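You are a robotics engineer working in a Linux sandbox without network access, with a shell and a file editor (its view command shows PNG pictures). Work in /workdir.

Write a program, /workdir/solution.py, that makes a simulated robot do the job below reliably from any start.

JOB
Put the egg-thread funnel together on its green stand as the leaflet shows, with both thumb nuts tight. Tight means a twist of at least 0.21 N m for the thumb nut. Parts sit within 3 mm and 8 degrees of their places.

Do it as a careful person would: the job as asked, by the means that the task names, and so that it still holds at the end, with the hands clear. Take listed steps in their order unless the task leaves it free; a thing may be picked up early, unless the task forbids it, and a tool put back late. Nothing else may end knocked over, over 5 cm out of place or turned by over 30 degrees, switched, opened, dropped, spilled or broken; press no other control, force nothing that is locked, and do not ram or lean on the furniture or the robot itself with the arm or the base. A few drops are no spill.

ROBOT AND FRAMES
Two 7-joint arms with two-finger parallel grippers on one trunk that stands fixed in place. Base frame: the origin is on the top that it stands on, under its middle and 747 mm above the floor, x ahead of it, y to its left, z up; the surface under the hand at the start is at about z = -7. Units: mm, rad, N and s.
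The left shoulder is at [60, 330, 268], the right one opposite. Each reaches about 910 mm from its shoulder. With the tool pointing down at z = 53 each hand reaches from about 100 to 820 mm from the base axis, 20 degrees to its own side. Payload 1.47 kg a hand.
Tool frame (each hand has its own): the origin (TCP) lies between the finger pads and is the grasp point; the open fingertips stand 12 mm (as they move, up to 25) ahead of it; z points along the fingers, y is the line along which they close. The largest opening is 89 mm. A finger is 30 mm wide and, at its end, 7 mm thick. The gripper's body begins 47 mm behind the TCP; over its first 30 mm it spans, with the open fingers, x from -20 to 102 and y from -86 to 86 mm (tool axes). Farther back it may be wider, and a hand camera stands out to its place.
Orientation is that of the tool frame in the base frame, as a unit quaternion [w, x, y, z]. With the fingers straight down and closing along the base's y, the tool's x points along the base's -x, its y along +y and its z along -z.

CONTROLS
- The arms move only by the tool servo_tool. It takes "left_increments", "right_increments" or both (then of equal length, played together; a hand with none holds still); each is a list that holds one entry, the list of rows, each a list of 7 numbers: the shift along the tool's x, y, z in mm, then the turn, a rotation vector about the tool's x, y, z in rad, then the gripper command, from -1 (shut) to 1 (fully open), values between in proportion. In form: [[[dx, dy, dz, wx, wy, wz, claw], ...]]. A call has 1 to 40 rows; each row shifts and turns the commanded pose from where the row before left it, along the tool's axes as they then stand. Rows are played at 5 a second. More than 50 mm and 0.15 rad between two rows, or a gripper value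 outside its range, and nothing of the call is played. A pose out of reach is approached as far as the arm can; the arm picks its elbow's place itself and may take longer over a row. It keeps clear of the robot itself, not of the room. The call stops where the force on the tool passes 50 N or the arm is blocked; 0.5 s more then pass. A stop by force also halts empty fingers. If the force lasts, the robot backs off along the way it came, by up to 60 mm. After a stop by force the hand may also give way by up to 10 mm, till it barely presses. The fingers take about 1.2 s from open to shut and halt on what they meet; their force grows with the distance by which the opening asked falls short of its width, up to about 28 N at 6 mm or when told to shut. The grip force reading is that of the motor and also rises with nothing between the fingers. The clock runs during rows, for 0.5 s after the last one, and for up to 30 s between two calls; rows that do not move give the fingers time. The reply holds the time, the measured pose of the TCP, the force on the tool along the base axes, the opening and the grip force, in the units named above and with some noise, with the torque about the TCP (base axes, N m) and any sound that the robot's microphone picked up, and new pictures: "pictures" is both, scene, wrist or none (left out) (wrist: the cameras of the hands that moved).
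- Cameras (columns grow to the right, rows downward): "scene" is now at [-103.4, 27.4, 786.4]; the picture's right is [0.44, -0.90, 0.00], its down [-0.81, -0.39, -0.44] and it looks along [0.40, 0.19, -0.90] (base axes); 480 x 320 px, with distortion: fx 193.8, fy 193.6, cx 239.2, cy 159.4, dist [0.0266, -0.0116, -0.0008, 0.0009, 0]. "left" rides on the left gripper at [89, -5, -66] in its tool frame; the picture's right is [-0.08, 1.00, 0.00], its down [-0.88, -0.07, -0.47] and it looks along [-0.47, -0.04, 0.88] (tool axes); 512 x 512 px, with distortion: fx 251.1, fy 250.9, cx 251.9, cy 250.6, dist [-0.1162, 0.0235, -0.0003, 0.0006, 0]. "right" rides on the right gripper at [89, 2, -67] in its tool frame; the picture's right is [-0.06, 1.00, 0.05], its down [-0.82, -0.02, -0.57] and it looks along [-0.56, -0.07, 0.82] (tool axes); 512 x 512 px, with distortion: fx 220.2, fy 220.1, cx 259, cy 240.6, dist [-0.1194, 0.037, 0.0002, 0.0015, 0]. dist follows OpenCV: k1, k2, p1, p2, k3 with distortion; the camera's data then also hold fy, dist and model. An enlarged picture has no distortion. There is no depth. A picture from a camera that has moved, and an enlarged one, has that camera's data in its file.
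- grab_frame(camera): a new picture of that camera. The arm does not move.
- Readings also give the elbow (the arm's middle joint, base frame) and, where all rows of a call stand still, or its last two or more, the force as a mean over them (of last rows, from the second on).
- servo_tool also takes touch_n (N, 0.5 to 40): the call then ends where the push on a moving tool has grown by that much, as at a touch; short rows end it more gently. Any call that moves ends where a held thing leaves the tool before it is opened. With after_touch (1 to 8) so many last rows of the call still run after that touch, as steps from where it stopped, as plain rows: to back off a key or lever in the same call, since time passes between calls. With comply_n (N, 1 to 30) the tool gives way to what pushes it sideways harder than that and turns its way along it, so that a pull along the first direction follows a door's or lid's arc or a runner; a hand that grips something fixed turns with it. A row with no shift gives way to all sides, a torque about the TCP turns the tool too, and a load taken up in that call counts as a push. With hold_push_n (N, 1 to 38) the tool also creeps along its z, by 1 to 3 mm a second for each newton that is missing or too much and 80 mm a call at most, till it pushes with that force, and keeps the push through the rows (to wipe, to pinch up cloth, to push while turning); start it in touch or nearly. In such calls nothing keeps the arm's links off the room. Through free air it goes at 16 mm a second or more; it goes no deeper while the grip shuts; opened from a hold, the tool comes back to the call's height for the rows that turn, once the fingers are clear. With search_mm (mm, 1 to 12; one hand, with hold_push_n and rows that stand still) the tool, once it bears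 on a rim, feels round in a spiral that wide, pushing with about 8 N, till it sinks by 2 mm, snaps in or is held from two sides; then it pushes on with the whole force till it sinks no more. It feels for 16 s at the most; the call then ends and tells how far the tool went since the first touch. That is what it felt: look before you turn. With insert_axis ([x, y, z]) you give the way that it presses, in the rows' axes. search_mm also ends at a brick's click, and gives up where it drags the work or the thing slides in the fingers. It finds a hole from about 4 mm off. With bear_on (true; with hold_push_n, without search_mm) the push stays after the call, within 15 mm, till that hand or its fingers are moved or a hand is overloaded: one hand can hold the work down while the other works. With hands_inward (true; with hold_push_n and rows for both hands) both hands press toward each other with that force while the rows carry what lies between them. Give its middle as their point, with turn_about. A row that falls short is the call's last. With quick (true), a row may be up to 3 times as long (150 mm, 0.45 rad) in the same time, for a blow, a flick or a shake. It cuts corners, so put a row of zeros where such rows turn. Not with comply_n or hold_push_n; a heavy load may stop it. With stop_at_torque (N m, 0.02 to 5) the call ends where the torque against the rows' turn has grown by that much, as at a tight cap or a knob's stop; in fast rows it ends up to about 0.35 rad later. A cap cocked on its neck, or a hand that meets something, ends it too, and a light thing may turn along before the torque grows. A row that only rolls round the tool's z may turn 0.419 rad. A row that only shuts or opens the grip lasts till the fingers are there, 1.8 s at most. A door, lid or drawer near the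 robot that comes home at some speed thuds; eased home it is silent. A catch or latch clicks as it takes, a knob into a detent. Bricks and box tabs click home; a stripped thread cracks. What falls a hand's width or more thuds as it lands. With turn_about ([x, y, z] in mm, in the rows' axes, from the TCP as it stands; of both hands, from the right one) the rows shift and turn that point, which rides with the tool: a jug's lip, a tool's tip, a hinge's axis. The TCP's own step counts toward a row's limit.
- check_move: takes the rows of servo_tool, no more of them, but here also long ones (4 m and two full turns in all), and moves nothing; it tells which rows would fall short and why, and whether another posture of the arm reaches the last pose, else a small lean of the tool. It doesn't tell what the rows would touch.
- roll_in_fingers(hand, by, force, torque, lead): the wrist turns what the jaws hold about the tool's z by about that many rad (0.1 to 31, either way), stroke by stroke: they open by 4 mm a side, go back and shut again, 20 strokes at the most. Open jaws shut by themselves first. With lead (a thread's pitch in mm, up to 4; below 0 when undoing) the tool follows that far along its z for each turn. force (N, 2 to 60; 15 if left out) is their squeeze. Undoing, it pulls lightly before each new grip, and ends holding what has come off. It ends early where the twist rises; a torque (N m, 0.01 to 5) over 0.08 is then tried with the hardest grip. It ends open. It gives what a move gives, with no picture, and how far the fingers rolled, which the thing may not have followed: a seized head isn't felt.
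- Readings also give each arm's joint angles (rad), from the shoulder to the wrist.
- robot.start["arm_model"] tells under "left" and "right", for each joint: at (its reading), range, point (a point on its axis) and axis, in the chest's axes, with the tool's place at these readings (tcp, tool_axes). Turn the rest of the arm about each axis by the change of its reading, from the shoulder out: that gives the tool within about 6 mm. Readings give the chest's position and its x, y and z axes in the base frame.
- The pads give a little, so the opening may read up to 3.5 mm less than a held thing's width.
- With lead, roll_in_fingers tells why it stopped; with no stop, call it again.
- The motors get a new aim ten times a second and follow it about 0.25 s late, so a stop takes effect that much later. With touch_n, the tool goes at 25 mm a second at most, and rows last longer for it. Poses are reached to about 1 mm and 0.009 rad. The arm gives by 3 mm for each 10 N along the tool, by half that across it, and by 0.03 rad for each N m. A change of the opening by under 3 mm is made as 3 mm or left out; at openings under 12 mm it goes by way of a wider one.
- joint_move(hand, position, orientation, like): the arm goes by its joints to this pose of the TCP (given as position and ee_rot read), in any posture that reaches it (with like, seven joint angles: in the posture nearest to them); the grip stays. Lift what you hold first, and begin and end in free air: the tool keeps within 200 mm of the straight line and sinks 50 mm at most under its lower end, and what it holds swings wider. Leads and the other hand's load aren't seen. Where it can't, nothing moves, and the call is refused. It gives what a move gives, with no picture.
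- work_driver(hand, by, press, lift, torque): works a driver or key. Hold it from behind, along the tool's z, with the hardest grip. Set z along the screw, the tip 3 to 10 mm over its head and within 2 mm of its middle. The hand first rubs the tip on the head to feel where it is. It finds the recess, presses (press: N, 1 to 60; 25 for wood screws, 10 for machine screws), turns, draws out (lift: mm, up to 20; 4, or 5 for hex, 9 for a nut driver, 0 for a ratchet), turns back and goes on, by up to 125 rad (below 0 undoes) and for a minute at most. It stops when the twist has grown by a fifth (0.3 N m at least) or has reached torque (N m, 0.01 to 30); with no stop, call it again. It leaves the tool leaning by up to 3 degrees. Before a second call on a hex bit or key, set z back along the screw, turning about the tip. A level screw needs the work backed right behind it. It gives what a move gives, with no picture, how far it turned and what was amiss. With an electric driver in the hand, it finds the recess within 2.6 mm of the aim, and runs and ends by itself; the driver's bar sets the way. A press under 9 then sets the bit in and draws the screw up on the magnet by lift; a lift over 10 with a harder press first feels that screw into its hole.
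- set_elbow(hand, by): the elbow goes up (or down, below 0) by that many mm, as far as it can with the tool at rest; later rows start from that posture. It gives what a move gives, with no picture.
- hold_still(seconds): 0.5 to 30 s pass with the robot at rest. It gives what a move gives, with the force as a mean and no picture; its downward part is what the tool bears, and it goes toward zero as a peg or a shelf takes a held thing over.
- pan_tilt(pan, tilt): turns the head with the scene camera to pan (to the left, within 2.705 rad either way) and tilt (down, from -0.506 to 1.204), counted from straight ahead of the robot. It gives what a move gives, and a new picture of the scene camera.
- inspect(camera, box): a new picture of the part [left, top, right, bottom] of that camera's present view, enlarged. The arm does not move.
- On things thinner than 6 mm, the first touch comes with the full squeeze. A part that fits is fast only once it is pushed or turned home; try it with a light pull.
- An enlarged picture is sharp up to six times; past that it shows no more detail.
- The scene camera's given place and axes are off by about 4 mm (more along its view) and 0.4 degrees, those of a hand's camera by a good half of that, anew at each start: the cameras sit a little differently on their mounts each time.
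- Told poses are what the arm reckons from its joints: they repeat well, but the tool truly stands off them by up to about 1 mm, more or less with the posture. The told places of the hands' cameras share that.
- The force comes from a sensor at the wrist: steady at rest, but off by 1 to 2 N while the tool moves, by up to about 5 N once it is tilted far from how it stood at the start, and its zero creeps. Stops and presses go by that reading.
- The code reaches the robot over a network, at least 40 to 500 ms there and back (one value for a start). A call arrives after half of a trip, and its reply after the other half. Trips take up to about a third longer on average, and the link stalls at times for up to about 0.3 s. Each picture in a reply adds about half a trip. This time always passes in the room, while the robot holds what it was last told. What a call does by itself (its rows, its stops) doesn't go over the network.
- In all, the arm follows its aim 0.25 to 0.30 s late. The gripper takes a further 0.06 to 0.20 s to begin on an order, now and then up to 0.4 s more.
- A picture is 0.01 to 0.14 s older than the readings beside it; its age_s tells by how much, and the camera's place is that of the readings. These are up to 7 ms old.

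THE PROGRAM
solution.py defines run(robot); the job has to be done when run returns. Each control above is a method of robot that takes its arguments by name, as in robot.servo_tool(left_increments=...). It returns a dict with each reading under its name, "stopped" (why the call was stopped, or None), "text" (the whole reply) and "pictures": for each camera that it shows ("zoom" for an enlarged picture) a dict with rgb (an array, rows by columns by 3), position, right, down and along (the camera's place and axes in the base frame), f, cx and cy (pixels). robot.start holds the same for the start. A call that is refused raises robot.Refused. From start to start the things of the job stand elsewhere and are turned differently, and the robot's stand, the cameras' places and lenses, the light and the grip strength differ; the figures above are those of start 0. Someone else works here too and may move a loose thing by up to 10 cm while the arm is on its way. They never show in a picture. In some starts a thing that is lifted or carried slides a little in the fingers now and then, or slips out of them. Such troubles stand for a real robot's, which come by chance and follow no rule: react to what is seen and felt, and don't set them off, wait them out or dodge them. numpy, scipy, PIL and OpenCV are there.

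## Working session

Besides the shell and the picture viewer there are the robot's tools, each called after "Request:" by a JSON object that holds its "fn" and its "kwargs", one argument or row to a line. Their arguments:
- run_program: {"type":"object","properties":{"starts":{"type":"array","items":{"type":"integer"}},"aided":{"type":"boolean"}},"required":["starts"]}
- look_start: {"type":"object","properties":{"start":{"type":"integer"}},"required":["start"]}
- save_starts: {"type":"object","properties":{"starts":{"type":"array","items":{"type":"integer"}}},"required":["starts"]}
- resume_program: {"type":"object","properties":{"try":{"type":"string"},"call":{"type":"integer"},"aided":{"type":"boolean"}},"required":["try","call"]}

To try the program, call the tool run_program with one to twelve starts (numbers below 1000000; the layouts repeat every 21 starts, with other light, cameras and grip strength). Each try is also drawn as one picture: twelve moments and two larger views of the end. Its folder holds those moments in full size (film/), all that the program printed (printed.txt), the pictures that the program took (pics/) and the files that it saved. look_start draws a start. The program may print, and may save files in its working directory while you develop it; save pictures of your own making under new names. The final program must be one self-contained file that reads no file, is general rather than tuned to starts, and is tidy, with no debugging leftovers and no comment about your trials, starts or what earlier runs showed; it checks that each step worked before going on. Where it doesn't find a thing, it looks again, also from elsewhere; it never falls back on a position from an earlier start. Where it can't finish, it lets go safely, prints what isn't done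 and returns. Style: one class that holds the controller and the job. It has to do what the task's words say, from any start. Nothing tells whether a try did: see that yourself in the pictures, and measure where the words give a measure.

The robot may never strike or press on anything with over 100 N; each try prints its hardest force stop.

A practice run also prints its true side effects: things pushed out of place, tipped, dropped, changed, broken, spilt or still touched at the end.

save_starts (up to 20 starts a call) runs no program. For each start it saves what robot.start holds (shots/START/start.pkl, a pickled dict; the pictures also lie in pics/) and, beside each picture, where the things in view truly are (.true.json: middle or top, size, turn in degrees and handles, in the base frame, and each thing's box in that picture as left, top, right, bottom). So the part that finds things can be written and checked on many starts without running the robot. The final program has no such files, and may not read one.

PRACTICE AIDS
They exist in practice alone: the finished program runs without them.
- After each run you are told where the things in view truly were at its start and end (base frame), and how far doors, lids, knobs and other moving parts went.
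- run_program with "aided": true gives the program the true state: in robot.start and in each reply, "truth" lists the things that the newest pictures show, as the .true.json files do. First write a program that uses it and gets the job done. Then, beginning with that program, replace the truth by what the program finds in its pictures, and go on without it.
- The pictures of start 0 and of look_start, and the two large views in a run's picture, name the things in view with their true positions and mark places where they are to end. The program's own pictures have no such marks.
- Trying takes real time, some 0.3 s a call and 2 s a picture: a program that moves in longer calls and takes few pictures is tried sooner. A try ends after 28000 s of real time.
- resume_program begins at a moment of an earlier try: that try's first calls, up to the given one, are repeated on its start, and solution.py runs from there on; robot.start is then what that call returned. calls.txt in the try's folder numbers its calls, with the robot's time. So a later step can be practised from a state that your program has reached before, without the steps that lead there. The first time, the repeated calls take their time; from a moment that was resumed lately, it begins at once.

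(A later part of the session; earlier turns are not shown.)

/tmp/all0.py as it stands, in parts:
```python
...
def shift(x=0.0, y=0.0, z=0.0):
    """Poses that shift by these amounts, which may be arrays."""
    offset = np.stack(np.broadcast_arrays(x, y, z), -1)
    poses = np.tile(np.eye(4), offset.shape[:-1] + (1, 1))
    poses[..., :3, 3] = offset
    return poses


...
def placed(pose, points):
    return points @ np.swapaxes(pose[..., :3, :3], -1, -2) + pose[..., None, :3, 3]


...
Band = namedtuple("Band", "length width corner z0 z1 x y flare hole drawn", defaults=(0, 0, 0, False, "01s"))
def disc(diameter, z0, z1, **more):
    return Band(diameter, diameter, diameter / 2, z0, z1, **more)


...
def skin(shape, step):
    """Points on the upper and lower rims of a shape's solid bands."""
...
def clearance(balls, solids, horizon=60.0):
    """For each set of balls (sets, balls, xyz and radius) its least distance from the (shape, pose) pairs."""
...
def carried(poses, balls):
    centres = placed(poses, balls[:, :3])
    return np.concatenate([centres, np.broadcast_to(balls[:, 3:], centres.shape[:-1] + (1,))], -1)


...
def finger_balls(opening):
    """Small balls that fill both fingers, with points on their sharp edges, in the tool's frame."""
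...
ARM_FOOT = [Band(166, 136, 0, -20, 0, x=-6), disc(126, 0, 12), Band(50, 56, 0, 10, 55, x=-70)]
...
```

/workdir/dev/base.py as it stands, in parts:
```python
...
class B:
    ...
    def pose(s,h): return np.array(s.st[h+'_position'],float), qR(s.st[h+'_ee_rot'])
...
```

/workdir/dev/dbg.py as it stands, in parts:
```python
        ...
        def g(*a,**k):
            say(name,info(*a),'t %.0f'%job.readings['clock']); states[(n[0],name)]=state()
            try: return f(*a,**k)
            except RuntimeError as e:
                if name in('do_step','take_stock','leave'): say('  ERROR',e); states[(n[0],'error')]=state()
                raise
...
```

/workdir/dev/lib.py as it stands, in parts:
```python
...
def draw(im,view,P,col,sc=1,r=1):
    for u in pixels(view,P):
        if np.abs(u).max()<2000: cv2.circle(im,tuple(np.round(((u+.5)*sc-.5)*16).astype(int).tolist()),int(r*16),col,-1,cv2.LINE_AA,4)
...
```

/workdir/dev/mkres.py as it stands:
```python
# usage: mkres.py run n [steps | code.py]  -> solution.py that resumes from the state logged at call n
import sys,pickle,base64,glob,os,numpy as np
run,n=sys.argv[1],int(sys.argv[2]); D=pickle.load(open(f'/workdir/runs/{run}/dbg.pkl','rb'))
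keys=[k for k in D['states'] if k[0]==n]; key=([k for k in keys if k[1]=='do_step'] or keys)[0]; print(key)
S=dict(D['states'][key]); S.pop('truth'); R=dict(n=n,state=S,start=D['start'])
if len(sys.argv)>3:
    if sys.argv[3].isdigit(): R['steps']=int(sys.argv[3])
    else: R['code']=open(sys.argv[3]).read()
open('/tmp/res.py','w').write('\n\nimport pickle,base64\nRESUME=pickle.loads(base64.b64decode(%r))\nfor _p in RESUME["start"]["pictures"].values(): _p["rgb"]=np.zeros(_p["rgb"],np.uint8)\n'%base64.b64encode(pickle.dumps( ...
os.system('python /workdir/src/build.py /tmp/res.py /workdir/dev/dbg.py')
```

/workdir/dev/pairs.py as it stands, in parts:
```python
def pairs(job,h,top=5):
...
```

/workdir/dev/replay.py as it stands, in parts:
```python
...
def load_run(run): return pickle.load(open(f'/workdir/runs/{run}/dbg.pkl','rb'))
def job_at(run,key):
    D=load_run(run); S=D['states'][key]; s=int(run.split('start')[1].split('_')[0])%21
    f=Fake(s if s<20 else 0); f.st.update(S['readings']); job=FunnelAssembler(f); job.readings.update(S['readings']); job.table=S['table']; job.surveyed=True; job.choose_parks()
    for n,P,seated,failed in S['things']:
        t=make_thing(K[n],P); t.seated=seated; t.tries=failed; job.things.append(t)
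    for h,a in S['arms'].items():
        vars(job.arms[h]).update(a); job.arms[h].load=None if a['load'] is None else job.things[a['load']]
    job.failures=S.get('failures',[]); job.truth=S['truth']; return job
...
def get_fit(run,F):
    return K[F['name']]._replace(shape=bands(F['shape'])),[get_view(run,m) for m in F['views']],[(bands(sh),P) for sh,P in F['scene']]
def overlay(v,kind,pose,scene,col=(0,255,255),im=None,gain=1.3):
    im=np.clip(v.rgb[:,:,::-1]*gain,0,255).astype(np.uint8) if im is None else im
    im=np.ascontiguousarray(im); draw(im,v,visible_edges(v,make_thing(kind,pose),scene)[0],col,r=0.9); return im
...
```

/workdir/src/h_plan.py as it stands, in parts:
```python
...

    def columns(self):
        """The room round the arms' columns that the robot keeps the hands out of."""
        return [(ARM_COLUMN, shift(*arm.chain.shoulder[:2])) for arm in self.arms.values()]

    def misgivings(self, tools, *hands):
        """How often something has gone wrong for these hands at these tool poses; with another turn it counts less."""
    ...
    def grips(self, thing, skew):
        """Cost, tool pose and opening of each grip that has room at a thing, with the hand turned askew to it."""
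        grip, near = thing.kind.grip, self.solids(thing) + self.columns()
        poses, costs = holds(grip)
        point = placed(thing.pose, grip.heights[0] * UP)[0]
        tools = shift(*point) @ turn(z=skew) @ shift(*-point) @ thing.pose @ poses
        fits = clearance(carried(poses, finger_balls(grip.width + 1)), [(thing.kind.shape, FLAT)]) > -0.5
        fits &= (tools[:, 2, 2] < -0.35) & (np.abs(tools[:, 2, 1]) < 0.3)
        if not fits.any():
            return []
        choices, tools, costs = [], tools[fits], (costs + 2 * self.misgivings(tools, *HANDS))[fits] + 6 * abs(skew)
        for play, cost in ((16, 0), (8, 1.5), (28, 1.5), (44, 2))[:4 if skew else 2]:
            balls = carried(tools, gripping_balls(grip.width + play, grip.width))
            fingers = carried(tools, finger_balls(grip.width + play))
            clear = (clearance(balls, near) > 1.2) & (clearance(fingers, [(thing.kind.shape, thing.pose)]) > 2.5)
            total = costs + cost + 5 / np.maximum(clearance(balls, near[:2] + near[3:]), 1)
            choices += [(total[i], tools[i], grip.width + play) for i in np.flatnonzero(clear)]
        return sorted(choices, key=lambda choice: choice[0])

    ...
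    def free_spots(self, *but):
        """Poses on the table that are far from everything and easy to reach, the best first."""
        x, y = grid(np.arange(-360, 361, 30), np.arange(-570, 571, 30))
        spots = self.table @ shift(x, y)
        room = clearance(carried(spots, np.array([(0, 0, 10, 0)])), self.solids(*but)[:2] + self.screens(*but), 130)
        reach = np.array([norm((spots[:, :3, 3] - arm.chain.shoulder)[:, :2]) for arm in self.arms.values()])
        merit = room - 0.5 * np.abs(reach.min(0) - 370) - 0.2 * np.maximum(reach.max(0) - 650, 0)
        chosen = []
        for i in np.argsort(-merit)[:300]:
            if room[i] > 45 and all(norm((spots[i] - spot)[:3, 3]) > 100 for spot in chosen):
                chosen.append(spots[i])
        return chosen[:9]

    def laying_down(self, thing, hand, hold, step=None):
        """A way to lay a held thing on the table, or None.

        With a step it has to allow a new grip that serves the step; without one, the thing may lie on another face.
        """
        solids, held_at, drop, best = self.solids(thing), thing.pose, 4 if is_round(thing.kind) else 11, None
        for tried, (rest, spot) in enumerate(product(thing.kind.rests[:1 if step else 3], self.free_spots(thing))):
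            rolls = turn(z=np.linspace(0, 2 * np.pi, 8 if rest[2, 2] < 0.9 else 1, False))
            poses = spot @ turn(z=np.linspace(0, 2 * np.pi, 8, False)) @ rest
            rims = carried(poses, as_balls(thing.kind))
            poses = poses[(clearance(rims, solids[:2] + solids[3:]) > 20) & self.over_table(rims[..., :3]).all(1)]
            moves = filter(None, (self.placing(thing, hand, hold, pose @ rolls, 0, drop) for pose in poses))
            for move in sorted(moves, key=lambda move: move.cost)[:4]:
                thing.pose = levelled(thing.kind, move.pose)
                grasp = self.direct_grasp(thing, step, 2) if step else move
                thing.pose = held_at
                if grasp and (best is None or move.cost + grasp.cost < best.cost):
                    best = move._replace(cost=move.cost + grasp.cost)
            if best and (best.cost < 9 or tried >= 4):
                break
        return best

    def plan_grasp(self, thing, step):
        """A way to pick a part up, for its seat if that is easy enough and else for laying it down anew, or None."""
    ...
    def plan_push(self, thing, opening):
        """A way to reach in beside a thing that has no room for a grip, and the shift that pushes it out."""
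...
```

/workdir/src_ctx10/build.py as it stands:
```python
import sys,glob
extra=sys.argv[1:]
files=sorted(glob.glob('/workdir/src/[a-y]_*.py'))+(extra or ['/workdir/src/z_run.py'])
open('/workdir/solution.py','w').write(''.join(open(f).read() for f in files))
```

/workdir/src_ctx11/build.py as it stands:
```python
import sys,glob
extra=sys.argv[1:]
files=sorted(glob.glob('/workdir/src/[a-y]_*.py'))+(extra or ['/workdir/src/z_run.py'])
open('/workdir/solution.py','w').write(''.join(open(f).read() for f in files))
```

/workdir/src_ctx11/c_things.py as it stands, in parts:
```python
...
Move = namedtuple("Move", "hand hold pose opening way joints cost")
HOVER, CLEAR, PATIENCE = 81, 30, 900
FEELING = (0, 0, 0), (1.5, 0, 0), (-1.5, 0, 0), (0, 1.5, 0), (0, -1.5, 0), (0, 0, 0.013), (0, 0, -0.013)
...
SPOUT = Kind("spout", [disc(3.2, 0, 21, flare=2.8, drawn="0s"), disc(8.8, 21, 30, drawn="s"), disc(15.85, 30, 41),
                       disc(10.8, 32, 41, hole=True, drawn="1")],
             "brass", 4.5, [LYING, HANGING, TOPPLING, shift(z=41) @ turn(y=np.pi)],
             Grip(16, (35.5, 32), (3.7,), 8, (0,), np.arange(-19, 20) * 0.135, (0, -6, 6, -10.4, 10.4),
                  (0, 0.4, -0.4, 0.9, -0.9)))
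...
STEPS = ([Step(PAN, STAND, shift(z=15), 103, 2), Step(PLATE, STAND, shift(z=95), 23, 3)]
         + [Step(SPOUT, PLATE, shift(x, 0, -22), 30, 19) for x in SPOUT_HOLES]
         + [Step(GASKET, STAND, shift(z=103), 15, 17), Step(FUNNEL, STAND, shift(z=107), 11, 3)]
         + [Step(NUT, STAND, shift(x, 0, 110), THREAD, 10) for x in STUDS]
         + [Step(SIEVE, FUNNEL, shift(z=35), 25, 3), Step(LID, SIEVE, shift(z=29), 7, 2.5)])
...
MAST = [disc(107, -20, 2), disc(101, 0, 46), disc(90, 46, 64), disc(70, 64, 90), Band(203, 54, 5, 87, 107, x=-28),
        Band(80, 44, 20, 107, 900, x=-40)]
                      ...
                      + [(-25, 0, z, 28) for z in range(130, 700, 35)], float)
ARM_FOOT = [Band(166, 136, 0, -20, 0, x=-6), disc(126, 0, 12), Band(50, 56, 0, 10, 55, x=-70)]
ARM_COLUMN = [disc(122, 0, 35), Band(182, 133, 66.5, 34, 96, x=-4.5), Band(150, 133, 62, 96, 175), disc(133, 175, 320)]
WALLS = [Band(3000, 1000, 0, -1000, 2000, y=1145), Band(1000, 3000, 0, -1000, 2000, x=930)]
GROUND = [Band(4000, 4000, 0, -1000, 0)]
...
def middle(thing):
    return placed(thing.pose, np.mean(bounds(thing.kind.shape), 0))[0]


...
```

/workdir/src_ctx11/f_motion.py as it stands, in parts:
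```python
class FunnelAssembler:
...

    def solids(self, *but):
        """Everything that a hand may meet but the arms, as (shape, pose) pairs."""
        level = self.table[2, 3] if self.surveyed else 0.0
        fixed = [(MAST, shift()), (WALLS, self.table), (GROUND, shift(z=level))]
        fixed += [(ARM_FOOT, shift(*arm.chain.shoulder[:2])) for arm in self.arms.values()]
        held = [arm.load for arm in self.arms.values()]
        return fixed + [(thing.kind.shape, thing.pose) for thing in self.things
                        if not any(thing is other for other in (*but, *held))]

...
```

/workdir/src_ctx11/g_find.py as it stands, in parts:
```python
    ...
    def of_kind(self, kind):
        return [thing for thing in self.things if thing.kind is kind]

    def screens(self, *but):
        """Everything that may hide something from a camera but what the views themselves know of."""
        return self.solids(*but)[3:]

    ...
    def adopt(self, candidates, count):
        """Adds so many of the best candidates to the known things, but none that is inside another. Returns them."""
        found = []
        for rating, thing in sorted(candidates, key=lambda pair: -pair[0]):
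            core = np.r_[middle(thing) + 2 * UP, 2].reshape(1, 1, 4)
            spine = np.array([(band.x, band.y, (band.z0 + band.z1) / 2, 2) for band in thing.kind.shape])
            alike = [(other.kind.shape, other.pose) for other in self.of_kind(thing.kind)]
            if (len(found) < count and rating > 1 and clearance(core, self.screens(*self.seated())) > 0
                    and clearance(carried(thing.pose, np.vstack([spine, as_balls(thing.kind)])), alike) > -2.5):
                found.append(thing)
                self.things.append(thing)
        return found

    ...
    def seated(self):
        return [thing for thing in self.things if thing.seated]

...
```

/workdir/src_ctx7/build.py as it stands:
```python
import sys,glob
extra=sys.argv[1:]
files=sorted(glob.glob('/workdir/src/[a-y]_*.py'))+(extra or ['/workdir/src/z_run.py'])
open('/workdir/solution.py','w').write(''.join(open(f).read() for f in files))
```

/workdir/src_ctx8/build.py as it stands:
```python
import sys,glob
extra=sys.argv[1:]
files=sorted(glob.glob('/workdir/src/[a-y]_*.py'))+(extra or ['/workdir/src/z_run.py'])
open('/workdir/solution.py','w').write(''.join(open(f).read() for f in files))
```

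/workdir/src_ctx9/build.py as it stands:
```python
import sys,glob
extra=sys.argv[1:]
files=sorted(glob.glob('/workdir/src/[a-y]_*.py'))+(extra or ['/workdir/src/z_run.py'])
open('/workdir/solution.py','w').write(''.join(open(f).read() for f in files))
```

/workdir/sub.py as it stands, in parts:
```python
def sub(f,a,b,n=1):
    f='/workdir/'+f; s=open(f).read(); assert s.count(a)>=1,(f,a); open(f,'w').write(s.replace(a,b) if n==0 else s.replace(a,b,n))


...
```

View /workdir/runs/069_start374/film.png

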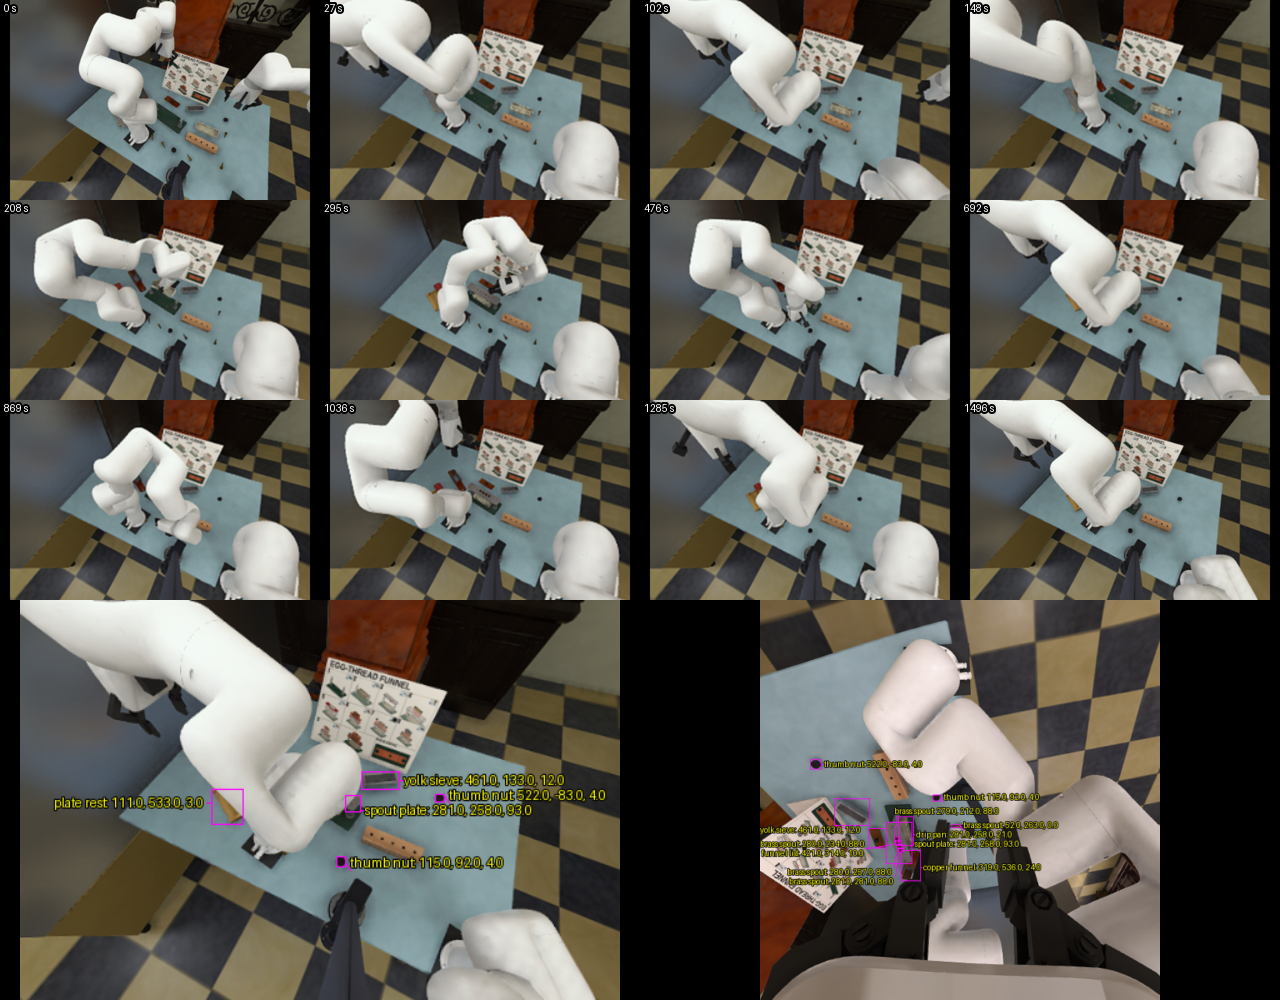

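```bash
cd /workdir && export OMP_NUM_THREADS=1 OPENBLAS_NUM_THREADS=1 && python src/build.py && sed -n '/held thing/,/ push spout/p' runs/069_start374/log.txt | grep -v "do_step\|^ " | cut -c1-170 | grep -v "sight_host\|lower\|let_go" | head -30; cat > dev/t25.py <<'E'
exec(open('/workdir/dev/replay.py').read())
run='069_start374'; D=load_run(run); ims=[]
for n in (286,309,455,486,584,687):
    F=[f for f in D['fits'] if f['n']==n][0]; kind,views,scene=get_fit(run,F); v=views[0]
    im=overlay(v,kind,F['after'],[]); 
    draw(im,v,placed(shift(60,330),skin(ARM_FOOT[:1],3))[len(skin(ARM_FOOT[:1],3))//2:],(0,0,255),r=1)
    draw(im,v,placed(shift(60,330),skin(ARM_FOOT[1:2],3)),(255,0,0),r=1)
    ims.append(cv2.resize(im,(430,430)))
cv2.imwrite('/tmp/a.png',np.vstack([np.hstack(ims[:3]),np.hstack(ims[3:])]))
E
python dev/t25.py
```

```text
233   STOP servo_tool stopped in row 17 (left hand): the held thing left the tool; the commanded pose is now the measured one
233   ERROR the left hand was stopped: stopped in row 17 (left hand): the held thing left the tool; the commanded pose is now the measured one
234   ERROR the spout isn't in the fingers
234 find_again spout t 417
251   fit find_again spout sup 0.60 moved [-1.   0.1 -2.7] [-0.6  1.  -1.6] err [-0.1  0.1  0.3] tilt 78.8/79
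251   adopt [('1.43', [95.0, 269.0, 0.0], True)] ['err [-0.1  0.1  0.3] tilt 78.8/79']
251 pick spout [101.6 162.3  -0.5] left p10 c9.6 w32 t 455
257   fit sight spout sup 0.60 moved [-0.2  0.6 -0.3] [ 0.  -0.   1.1] err [ 0.3 -0.1 -0.8] tilt 79.4/79
259   fit sight spout sup 0.66 moved [ 0.2  0.4 -0.3] [ 0. -0.  0.] err [ 0.5  0.3 -1.1] tilt 79.4/79
263 seat spout p-70 ^10 t 476
264   REFUSED joint_move it found no way there; nothing moved
276   fit sight_load spout sup 0.76 moved [ 0.5  0.  -0.2] [0.8 0.5 0.3] err [ 0.6 -1.2  0.4] tilt 1.3/1
282   fit check_seat spout sup 0.77 moved [-0.6 -0.5  0.1] [ 0.3 -0.2 -0. ] err [ 0.7 -1.  -0.1] tilt 0.3/0
282 push spout [ 94.8 269.1  -0.5] left [ 0.4  0.4 -0.8] w0 by [-69.8  -5.    0. ] t 500
```

View /tmp/a.png

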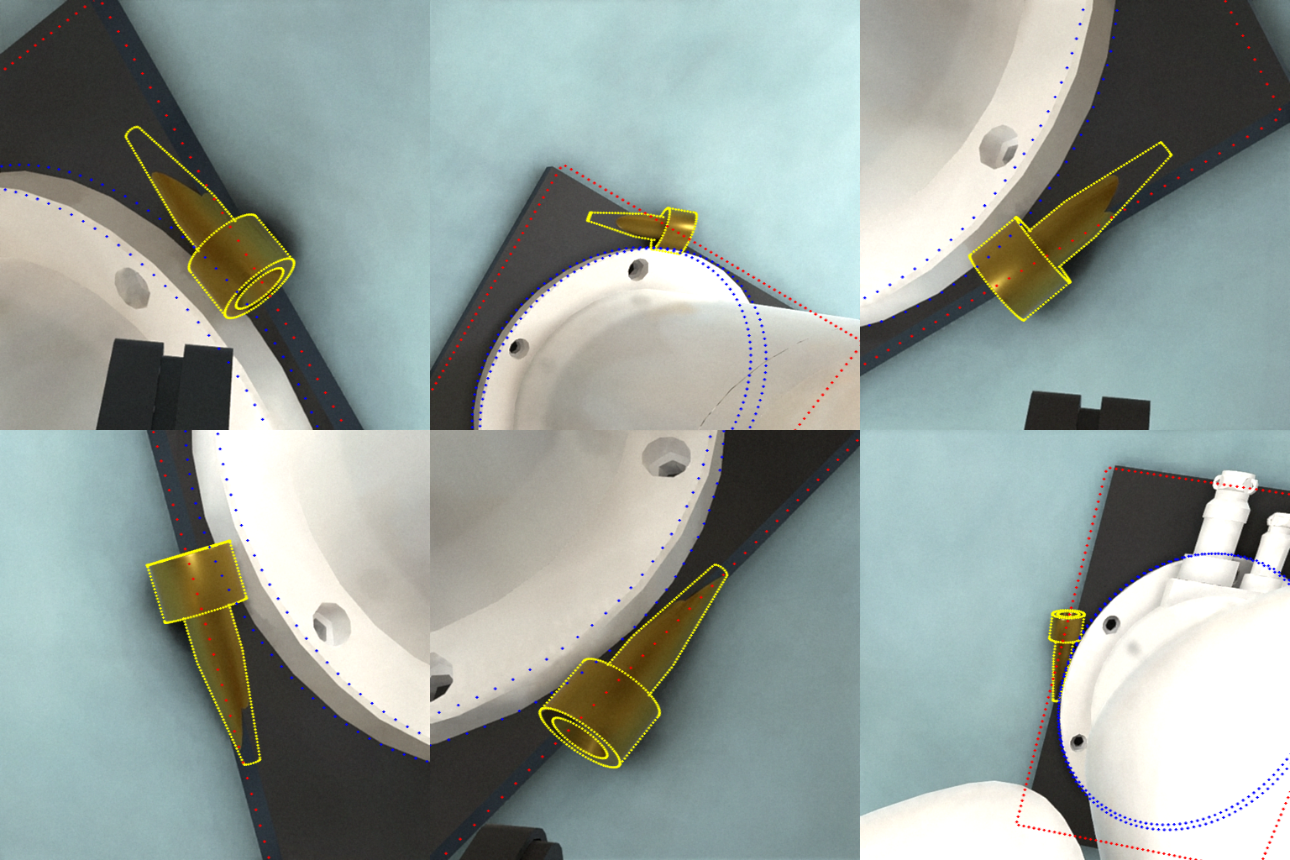

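```bash
cd /workdir && export OMP_NUM_THREADS=1 OPENBLAS_NUM_THREADS=1 && python - <<'E'
from sub import sub
sub('src/c_things.py','''ARM_FOOT = [Band(166, 136, 0, -20, 0, x=-6), disc(126, 0, 12), Band(50, 56, 0, 10, 55, x=-70)]''',
'''ARM_FOOT, ARM_MAT = [disc(126, 0, 12), Band(50, 56, 0, 10, 55, x=-70)], [Band(166, 136, 0, -20, 0, x=-6)]''')
sub('src/f_motion.py','''    def solids(self, *but):
        """Everything that a hand may meet but the arms, as (shape, pose) pairs."""
        level = self.table[2, 3] if self.surveyed else 0.0
        fixed = [(MAST, shift()), (WALLS, self.table), (GROUND, shift(z=level))]
        fixed += [(ARM_FOOT, shift(*arm.chain.shoulder[:2])) for arm in self.arms.values()]
''','''    def at_arms(self, shape):
        return [(shape, shift(*arm.chain.shoulder[:2])) for arm in self.arms.values()]

    def columns(self):
        """The room round the arms' columns that the robot keeps the hands out of."""
        return self.at_arms(ARM_COLUMN)

    def solids(self, *but):
        """Everything that a hand may meet but the arms, as (shape, pose) pairs. The table's top comes first."""
        level = self.table[2, 3] if self.surveyed else 0.0
        fixed = [(GROUND, shift(z=level)), (MAST, shift()), (WALLS, self.table)] + self.at_arms(ARM_FOOT)
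''')
sub('src/h_plan.py','''    def columns(self):
        """The room round the arms' columns that the robot keeps the hands out of."""
        return [(ARM_COLUMN, shift(*arm.chain.shoulder[:2])) for arm in self.arms.values()]

''','')
sub('src/g_find.py','return self.solids(*but)[3:]','return self.solids(*but)[3:] + self.at_arms(ARM_MAT)')
sub('src/g_find.py','clearance(core, self.screens(*self.seated())) > 0','clearance(core, self.solids(*self.seated())[3:]) > 0')
s=open('src/h_plan.py').read()
s=s.replace('near[:2] + near[3:]','near[1:]').replace('self.solids(*but)[:2] + self.screens(*but)','self.solids(*but)[1:]').replace('solids[:2] + solids[3:]','solids[1:]')
open('src/h_plan.py','w').write(s)
E
grep -n "\[3:\]\|\[:2\] +" src/[f-i]*.py; python src/build.py; cat > dev/t20.py <<'E'
exec(open('/workdir/dev/replay.py').read())
import time
for run,n in (('059_start353',253),('069_start374',282),('069_start374',479),('069_start374',511),('069_start374',565)):
    job=job_at(run,(n,'do_step')); g=[t for t in job.of_kind(SPOUT) if not t.seated][0] if n!=479 and n!=511 and n!=565 else None
    if g is None: job=job_at(run,(n,'push')); g=[t for t in job.of_kind(SPOUT) if not t.seated][0]
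    job.failures=[]
    t=time.time(); m=job.plan_grasp(g,STEPS[6]); print(run,n,middle(g),g.pose[:3,2],'grasp',m and (m.hand,round(m.cost,1),m.opening,(g.pose@m.hold)[:3,2]),'%.0fs'%(time.time()-t))
    for k in range(2,6):
        g.tries=k; t=time.time()
        try:
            m,p=job.plan_push(g,70*(k%2)); T=g.pose@m.hold
            tr=shift(*np.outer(p[:3,3],np.linspace(0,1,40)))@T
            d=clearance(carried(tr,finger_balls(m.opening)),[(g.kind.shape,g.pose)]).min()
            print(' ',k,m.hand,T[:3,2],p[:3,3],'depth %.1f'%d,'%.0fs'%(time.time()-t))
        except RuntimeError as e: print(' ',k,e,'%.0fs'%(time.time()-t))
E
python dev/t20.py
```

```text
src/g_find.py:9:        return self.solids(*but)[3:] + self.at_arms(ARM_MAT)
src/g_find.py:43:            if (len(found) < count and rating > 1 and clearance(core, self.solids(*self.seated())[3:]) > 0
059_start353 253 [ 94.93 249.26  -0.09] [0.68 0.71 0.18] grasp ('left', np.float64(14.6), 60, array([-0.12,  0.86, -0.5 ])) 16s
  2 left [-0.17  0.66 -0.73] [-24.76 -65.47   0.  ] depth -8.0 11s
  3 left [-0.44  0.76 -0.47] [-44.88 -53.72   0.  ] depth -8.6 8s
  4 left [-0.28  0.81 -0.52] [-52.76 -46.     0.  ] depth -8.7 12s
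  5 left [-0.49  0.82 -0.3 ] [-46.42 -52.39   0.  ] depth -8.2 8s
069_start374 282 [ 94.85 269.12  -0.54] [-0.89 -0.41  0.18] grasp None 7s
  2 left [-0.44  0.81 -0.4 ] [-63.81 -28.79   0.  ] depth -5.2 7s
  3 left [-0.52  0.83 -0.22] [-67.88 -17.09   0.  ] depth -6.7 5s
  4 left [-0.03  0.76 -0.64] [-64.39 -27.45   0.  ] depth -5.6 8s
  5 left [-0.54  0.77 -0.34] [-65.15 -25.6    0.  ] depth -5.8 6s
069_start374 479 [ 89.05 263.78  -0.54] [-0.97 -0.15  0.18] grasp None 7s
  2 left [-0.43  0.57 -0.7 ] [-67.52 -18.45   0.  ] depth -5.2 7s
  3 left [-0.56  0.77 -0.31] [-64.37 -27.49   0.  ] depth -5.0 6s
  4 left [-0.39  0.62 -0.68] [-67.9  -17.04   0.  ] depth -7.4 7s
  5 left [-0.62  0.74 -0.24] [-60.34 -35.48   0.  ] depth -5.5 5s
069_start374 511 [ 76.4  263.07  -0.54] [-0.96 -0.2   0.18] grasp None 7s
  2 left [-0.58  0.69 -0.43] [-69.58  -7.66   0.  ] depth -6.7 7s
  3 left [-0.68  0.56 -0.47] [-69.72  -6.26   0.  ] depth -4.4 5s
  4 left [-0.52  0.65 -0.55] [-69.72  -6.2    0.  ] depth -8.8 6s
  5 left [-0.58  0.71 -0.4 ] [-69.87  -4.22   0.  ] depth -5.6 5s
069_start374 565 [ 61.87 262.96  -0.54] [-0.97 -0.18  0.18] grasp None 7s
  2 left [-0.62  0.66 -0.43] [-69.58  -7.66   0.  ] depth -7.7 6s
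  3 left [-0.65  0.54 -0.53] [-69.84   4.73   0.  ] depth -6.1 4s
  4 left [-0.48  0.7  -0.53] [-69.84   4.78   0.  ] depth -8.7 5s
  5 left [-0.58  0.71 -0.4 ] [-69.67   6.76   0.  ] depth -6.2 5s
```

```bash
cd /workdir && export OMP_NUM_THREADS=1 OPENBLAS_NUM_THREADS=1 && python dev/mkres.py 069_start374 282 1
```

```text
(282, 'do_step')
```

Request:
{"fn": "resume_program", "kwargs": {
  "try": "069_start374",
  "call": 282,
  "aided": true
}}

```text
start 374: the program ran to its end; ended at 1312 s after 302 calls; force stops 0; side effects: none; picture: runs/070_start374/film.png
truly, at the start (base frame, mm): drip pan middle [364.0, -8.0, 7.0], turned -80.0 degrees; spout plate middle [77.0, 551.0, 16.0], turned 73.0 degrees; gasket middle [149.0, 521.0, 14.0], turned 69.0 degrees; copper funnel middle [319.0, 536.0, 24.0], turned -115.0 degrees; brass spout middle [219.0, -177.0, 0.0], turned -91.0 degrees; brass spout middle [411.0, -124.0, 0.0], turned 100.0 degrees; brass spout middle [139.0, -4.0, 0.0], turned -33.0 degrees; brass spout middle [94.0, 249.0, 0.0], turned 128.0 degrees; brass spout middle [101.0, 163.0, 0.0], turned 151.0 degrees; yolk sieve middle [461.0, 133.0, 12.0], turned -50.0 degrees; funnel lid middle [421.0, 314.0, 10.0], turned -94.0 degrees; thumb nut middle [115.0, 92.0, 4.0], turned 73.0 degrees; thumb nut middle [522.0, -83.0, 4.0], turned 150.0 degrees; spout rack middle [256.0, -18.0, 12.0], turned -81.0 degrees; leaflet middle [625.0, 284.0, 127.0], turned -82.0 degrees; funnel stand middle [280.0, 258.0, 53.0], turned -92.0 degrees
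truly, at the end (base frame, mm): drip pan middle [281.0, 258.0, 21.0], turned -92.0 degrees; spout plate middle [281.0, 258.0, 93.0], turned -92.0 degrees; gasket middle [149.0, 521.0, 14.0], turned 69.0 degrees; copper funnel middle [319.0, 536.0, 24.0], turned -115.0 degrees; brass spout middle [280.0, 234.0, 88.0], turned -58.0 degrees; brass spout middle [280.0, 212.0, 88.0], turned -123.0 degrees; brass spout middle [281.0, 257.0, 88.0], turned -136.0 degrees; brass spout middle [283.0, 304.0, 88.0], turned 164.0 degrees; brass spout middle [282.0, 281.0, 88.0], turned -62.0 degrees; yolk sieve middle [461.0, 133.0, 12.0], turned -50.0 degrees; funnel lid middle [421.0, 314.0, 10.0], turned -94.0 degrees; thumb nut middle [115.0, 92.0, 4.0], turned 73.0 degrees; thumb nut middle [522.0, -83.0, 4.0], turned 150.0 degrees; funnel stand middle [280.0, 258.0, 53.0], turned -92.0 degrees; leaflet middle [625.0, 284.0, 127.0], turned -82.0 degrees; plate rest middle [111.0, 533.0, 3.0], turned -111.0 degrees
Trying again: the left hand fell short.
Trying again: the spout isn't where it was.
Trying again: the spout was pushed out to make room for a grip.
Trying again: the spout was pushed out to make room for a grip.
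Trying again: the spout was pushed out to make room for a grip.
Trying again: the spout was pushed out to make room for a grip.
Trying again: the spout was pushed out to make room for a grip.
Trying again: the left arm was stopped: stopped (left hand): the held thing left the tool; the commanded pose is now the measured one.
Trying again: the spout isn't in the fingers.
The funnel is together.
calls 584 clock 1311.2
```

```bash
cd /workdir && cut -c1-170 $(ls -d runs/*_start374 | tail -1)/log.txt | grep -v "do_step\|^ \|Traceback\|adopt" | head -60
```

```text
282 push spout [ 94.8 269.1  -0.5] left [-0.4  0.8 -0.4] w0 by [-63.8 -28.8   0. ] t 501
288   fit sight spout sup 0.63 moved [ 0.9 -0.6 -0.1] [ 0.  -0.   0.5] err [ 0.7 -0.4 -0.6] tilt 79.4/79
292   SHORT left hand out of reach, approached as far as the arm can: row 8 (row 8: the arm would meet the robot's body; short by 8.0 mm and 0.0 rad)
292   ERROR the left hand fell short
293 push spout [ 95.7 268.6  -0.6] left [-0.5  0.8 -0.3] w70 by [-66.1 -22.9   0. ] t 543
301   fit sight spout sup 0.19 moved [-4.9  0.6 -0. ] [-0.   0.  -2.9] err [19.9  8.1 -0.6] tilt 79.4/79
301   ERROR the spout isn't where it was
302 find_again spout t 573
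321   fit find_again spout sup 0.61 moved [-0.7 -0.6 -1.7] [-0.7  2.2 -1.5] err [0.5 0.3 0.3] tilt 79.3/79
321 push spout [ 71.5 261.3  -0.5] left [ 0.7  0.5 -0.5] w0 by [ 64.9 -26.1   0. ] t 618
329   fit sight spout sup 0.64 moved [-0.3 -1.3 -0.2] [ 0.  -0.  -0.5] err [ 0.3 -1.  -0.7] tilt 79.4/79
333   ERROR the spout was pushed out to make room for a grip
334 find_again spout t 680
354   fit find_again spout sup 0.56 moved [-1.1  0.9 -1.9] [-0.4  0.9  1.6] err [0.5 0.9 1.6] tilt 79.8/79
354 push spout [ 86.6 268.9  -0.5] left [ 0.   0.7 -0.7] w0 by [-65.1 -25.6   0. ] t 732
360   fit sight spout sup 0.63 moved [ 0.5 -1.9 -0.1] [-0.   0.  -0.2] err [ 1.1 -1.  -0.6] tilt 79.4/79
364   ERROR the spout was pushed out to make room for a grip
365 find_again spout t 781
384   fit find_again spout sup 0.51 moved [  2.9   3.3 -17.5] [ 0.1 47.3  5.4] err [-0.2  0.6 -0.7] tilt 79.6/79
384 push spout [ 68.8 260.6  -0.5] left [-0.3  0.6 -0.7] w0 by [ 66.8 -21.    0. ] t 827
388   fit sight spout sup 0.67 moved [ 0.8 -0.3 -0. ] [ 0.  -0.   0.9] err [ 0.6  0.3 -0.5] tilt 79.4/79
392   ERROR the spout was pushed out to make room for a grip
393 find_again spout t 870
406   fit find_again spout sup 0.45 moved [ 1.4  1.7 -1.2] [ 0.4 -0.6  0.4] err [1.6 0.6 2.5] tilt 79.8/79
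406 push spout [ 99.6 271.6  -0.5] left [-0.3  0.9 -0.4] w0 by [-64.4 -27.4   0. ] t 904
413   fit sight spout sup 0.63 moved [-0.6 -1.9 -0.1] [-0.   0.   2.9] err [ 1.1 -1.3 -0.7] tilt 79.4/79
417   ERROR the spout was pushed out to make room for a grip
418 find_again spout t 949
437   fit find_again spout sup 0.41 moved [ 0.7 -2.5 -0.7] [-0.3 -0.4 -5.6] err [ 0.3  1.  -1.7] tilt 80.2/79
441   fit find_again spout sup 0.10 moved [1.6 1.1 0.7] [ 1.7  1.2 -5.1] err [16.3 -2.8 22.6] tilt 123.9/79
445   fit find_again spout sup 0.11 moved [-1.   1.3  0.6] [-2.5  0.3 -0.2] err [ -28.1 -127.8  -68.5] tilt 12.2/0
449   fit find_again spout sup 0.05 moved [-1.2  1.  -0.3] [ 0.4 -0.5  0.7] err [ -60.  -132.5  -68.6] tilt 9.4/0
501   fit find_again spout sup 0.55 moved [-0.3 -2.5 -1.2] [-1.9  3.2 -2.8] err [-1.4  0.5 -1.6] tilt 77.3/79
501 push spout [ 86.5 266.4  -0.5] left [-0.5  0.7 -0.6] w0 by [-67.5 -18.5   0. ] t 1123
508   fit sight spout sup 0.65 moved [ 2.   0.1 -0. ] [ 0.  -0.  -2.2] err [ 0.4  0.6 -0.6] tilt 79.4/79
512   ERROR the spout was pushed out to make room for a grip
513 find_again spout t 1175
529   fit find_again spout sup 0.43 moved [-0.3  0.5  1.3] [-1.4  3.   0.1] err [-0.1  1.3  0.2] tilt 76.1/79
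529 pick spout [ 33.7 253.1  -0.5] left p64 c7.5 w32 t 1215
535   fit sight spout sup 0.61 moved [-0.3 -1.2 -0.3] [-0.   0.  -0.6] err [-0.5 -0.1 -0.9] tilt 79.4/79
537   fit sight spout sup 0.66 moved [ 0.1  0.2 -0.4] [ 0.  -0.  -0.1] err [-0.4  0.1 -1.3] tilt 79.4/79
541 seat spout p-15 ^8 t 1237
542   STOP joint_move stopped (left hand): the held thing left the tool; the commanded pose is now the measured one
542   ERROR the left arm was stopped: stopped (left hand): the held thing left the tool; the commanded pose is now the measured one
543   ERROR the spout isn't in the fingers
543 find_again spout t 1242
557   fit find_again spout sup 0.48 moved [-0.2 -0.   0.4] [-0.2  0.1  0.4] err [ 0.8  0.9 -1.2] tilt 79.1/79
557 pick spout [-40.2 250.9  -0.5] left p56 c6.6 w32 t 1269
561   fit sight spout sup 0.70 moved [-0.1 -1.7 -0.1] [-0.   0.  -0.2] err [ 0.6 -0.8 -0.7] tilt 79.4/79
563   fit sight spout sup 0.68 moved [ 0.   0.  -0.2] [-0.  0.  0.] err [ 0.6 -0.8 -0.9] tilt 79.4/79
567 seat spout p-23 ^10 t 1286
577   fit sight_host spout plate sup 0.75 moved [-0.   0.2  0.1] [-0.   0.  -0.1] err [ 0.7 -0.4  0.3] tilt 0.0/0
578   fit sight_load spout sup 0.88 moved [ 0.2 -0.2 -0.4] [0.5 0.2 0.4] err [-0.5 -0.8  0.3] tilt 0.6/1
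580   lower left 0.7 True [0.7, -0.3, 0.0] [0.06, 0.08, -0.03]
580 let_go w 15.2 f 27.9 z 135.5 t 1307
583   fit sight_host spout plate sup 0.76 moved [ 0.4 -0.   0.1] [ 0.  0. -0.] err [ 1.1 -0.4  0.4] tilt 0.0/0
584   fit check_seat spout sup 0.76 moved [-1.2 -0.3 -1.7] [ 0.5 -1.5 -0. ] err [-0.9 -0.8 -1.8] tilt 1.6/0
584 leave left t 1311
584 leave right t 1311
```

```bash
cd /workdir && sed -i 's/HOVER, CLEAR, PATIENCE = 81, 30, 900/HOVER, CLEAR, PATIENCE = 81, 30, 2400/' src/c_things.py && sed -n '/pick drip/,/pick spout plate/p' runs/069_start369/log.txt | grep -v "do_step\|^ \|adopt" | cut -c1-170 | head -60
```

```text
86 pick drip pan [ 272.1 -390.3    7.9] right p17 c4.5 w70 t 203
92   fit sight drip pan sup 0.76 moved [-1.5 -0.6  0.4] [-0. -0. -0.] err [0.5 0.1 0.2] tilt 0.0/0
94   fit sight drip pan sup 0.70 moved [-0.2 -0.   0.5] [-0. -0.  0.] err [0.3 0.1 0.7] tilt 0.0/0
99   fit sight_load drip pan sup 0.78 moved [-0.4 -0.2  0.1] [ 0.  0. -0.] err [-0.8 -0.2  1.3] tilt 0.1/0
99 seat drip pan p17 ^0 t 233
109   fit sight_host stand sup 0.57 moved [-0.4  0.2  0. ] [0. 0. 0.] err [-0.6 -0.2  0.3] tilt 0.0/0
110   fit sight_load drip pan sup 0.77 moved [ 0.4 -2.7 -4.5] [-1.3 -0.   0. ] err [ 0.5 -0.4  1.9] tilt 1.5/2
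110   ERROR the drip pan has slid in the fingers
110 seat drip pan p16 ^0 t 253
117   fit sight_host stand sup 0.62 moved [ 0.1  0.1 -0. ] [0.  0.  0.1] err [-0.6 -0.1  0.3] tilt 0.0/0
118   fit sight_load drip pan sup 0.64 moved [ 0.9 -0.  -3.5] [-2.2  0.1  0.6] err [1.2 0.2 4. ] tilt 2.1/0
118   ERROR the drip pan has slid in the fingers
118 seat drip pan p14 ^0 t 264
125   fit sight_host stand sup 0.64 moved [-0.2 -0.3  0. ] [0. 0. 0.] err [-0.8 -0.4  0.4] tilt 0.0/0
126   fit sight_load drip pan sup 0.63 moved [ 0. -0.  0.] [-0.1  0.1  0. ] err [ 0.8 -0.1  4.7] tilt 0.1/2
128   lower left 9.9 False [0.7, -0.2, -0.5] [-0.03, 0.11, -0.01]
130   lower left 8.8 False [1.7, 1.0, -1.9] [0.1, -0.01, 0.09]
132   lower left 12.1 False [2.9, 0.4, -2.1] [0.06, -0.09, 0.15]
134   lower left 6.7 False [1.5, 0.1, -1.4] [0.03, 0.08, 0.02]
136   lower left 12.2 False [3.3, 1.4, -2.2] [-0.06, -0.03, -0.14]
138   lower left 14.9 False [0.6, 0.2, -1.1] [-0.03, 0.1, -0.01]
140   lower left 11.0 False [1.7, 0.6, -1.7] [-0.04, 0.08, 0.02]
140   ERROR the drip pan stopped 10 mm above its seat
141 seat drip pan p14 ^0 t 313
148   fit sight_host stand sup 0.64 moved [ 0.2  0.2 -0. ] [0. 0. 0.] err [-0.6 -0.3  0.3] tilt 0.0/0
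149   fit sight_load drip pan sup 0.62 moved [ 0.1 -0.1 -1.4] [-2.6 -0.1  0.3] err [1.4 0.2 4.3] tilt 2.7/1
151   lower left 5.5 False [-0.1, -0.2, -1.7] [0.02, -0.01, 0.01]
153   lower left 9.9 False [1.9, 0.8, -1.0] [0.07, -0.09, 0.12]
155   lower left 12.2 False [0.5, -0.1, -1.4] [0.01, 0.08, -0.01]
157   lower left 4.6 False [0.4, 0.2, -1.5] [-0.04, 0.06, -0.01]
159   lower left 9.2 False [3.1, 0.4, -2.3] [0.05, -0.09, 0.16]
161   lower left 12.7 False [0.3, -0.3, -0.1] [0.05, 0.07, 0.0]
163   lower left 11.8 False [0.4, -0.2, -1.6] [0.0, 0.05, -0.02]
163   ERROR the drip pan stopped 10 mm above its seat
164 lay_down right t 361
168 let_go w 54.0 f 23.7 z 44.9 t 371
170 pick drip pan [ 535.2 -257.1    8. ] left p17 c5.8 w70 t 377
176   fit sight drip pan sup 0.85 moved [ 0.1 -1.9  0.4] [ 0.   0.  -0.9] err [0.4 0.  0.4] tilt 0.0/0
178   fit sight drip pan sup 0.80 moved [-0.  -0.1  0.3] [0. 0. 0.] err [ 0.3 -0.1  0.7] tilt 0.0/0
183   fit sight_load drip pan sup 0.59 moved [ 1.   0.1 -2.6] [-1.7 -2.4 -0.9] err [ 0.9 -0.2 -0.8] tilt 2.9/0
183 seat drip pan p14 ^0 t 404
191   fit sight_host stand sup 0.72 moved [ 0.9 -0.4 -0. ] [ 0.   0.  -0.1] err [ 0.3 -0.7  0.3] tilt 0.0/0
192   fit sight_load drip pan sup 0.59 moved [ 0.7  0.8 -0.3] [ 0.1  0.1 -0. ] err [-0.1  0.2 -2. ] tilt 0.1/3
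194   lower left 1.4 False [0.8, -0.3, 0.6] [0.09, 0.16, 0.01]
194 let_go w 54.0 f 24.1 z 48.3 t 430
197   fit sight_host stand sup 0.58 moved [ 0.1 -0.1 -0.1] [ 0.   0.  -0.1] err [ 0.4 -0.8  0.2] tilt 0.0/0
198   fit check_seat drip pan sup 0.78 moved [ 0.2 -0.  -0.1] [0.1 0.  0.8] err [0.6 0.1 1.1] tilt 0.1/0
198 pick spout plate [138.5 476.9  17.2] left p-0 c7.5 w72 t 436
```

```bash
cd /workdir && ls && wc -l src/*.py && cat src/build.py
```

```text
dev
mont.py
pics
runs
shots
solution.py
src
src_ctx10
src_ctx11
src_ctx3
src_ctx4
src_ctx5
src_ctx6
src_ctx7
src_ctx8
src_ctx9
start0
sub.py
  171 src/a_geometry.py
  161 src/b_arm.py
    4 src/build.py
  142 src/c_things.py
  136 src/d_sight.py
  158 src/e_fit.py
  295 src/f_motion.py
  200 src/g_find.py
  205 src/h_plan.py
  365 src/i_work.py
    4 src/z_run.py
 1841 total
import sys,glob
extra=sys.argv[1:]
files=sorted(glob.glob('/workdir/src/[a-y]_*.py'))+(extra or ['/workdir/src/z_run.py'])
open('/workdir/solution.py','w').write(''.join(open(f).read() for f in files))
```

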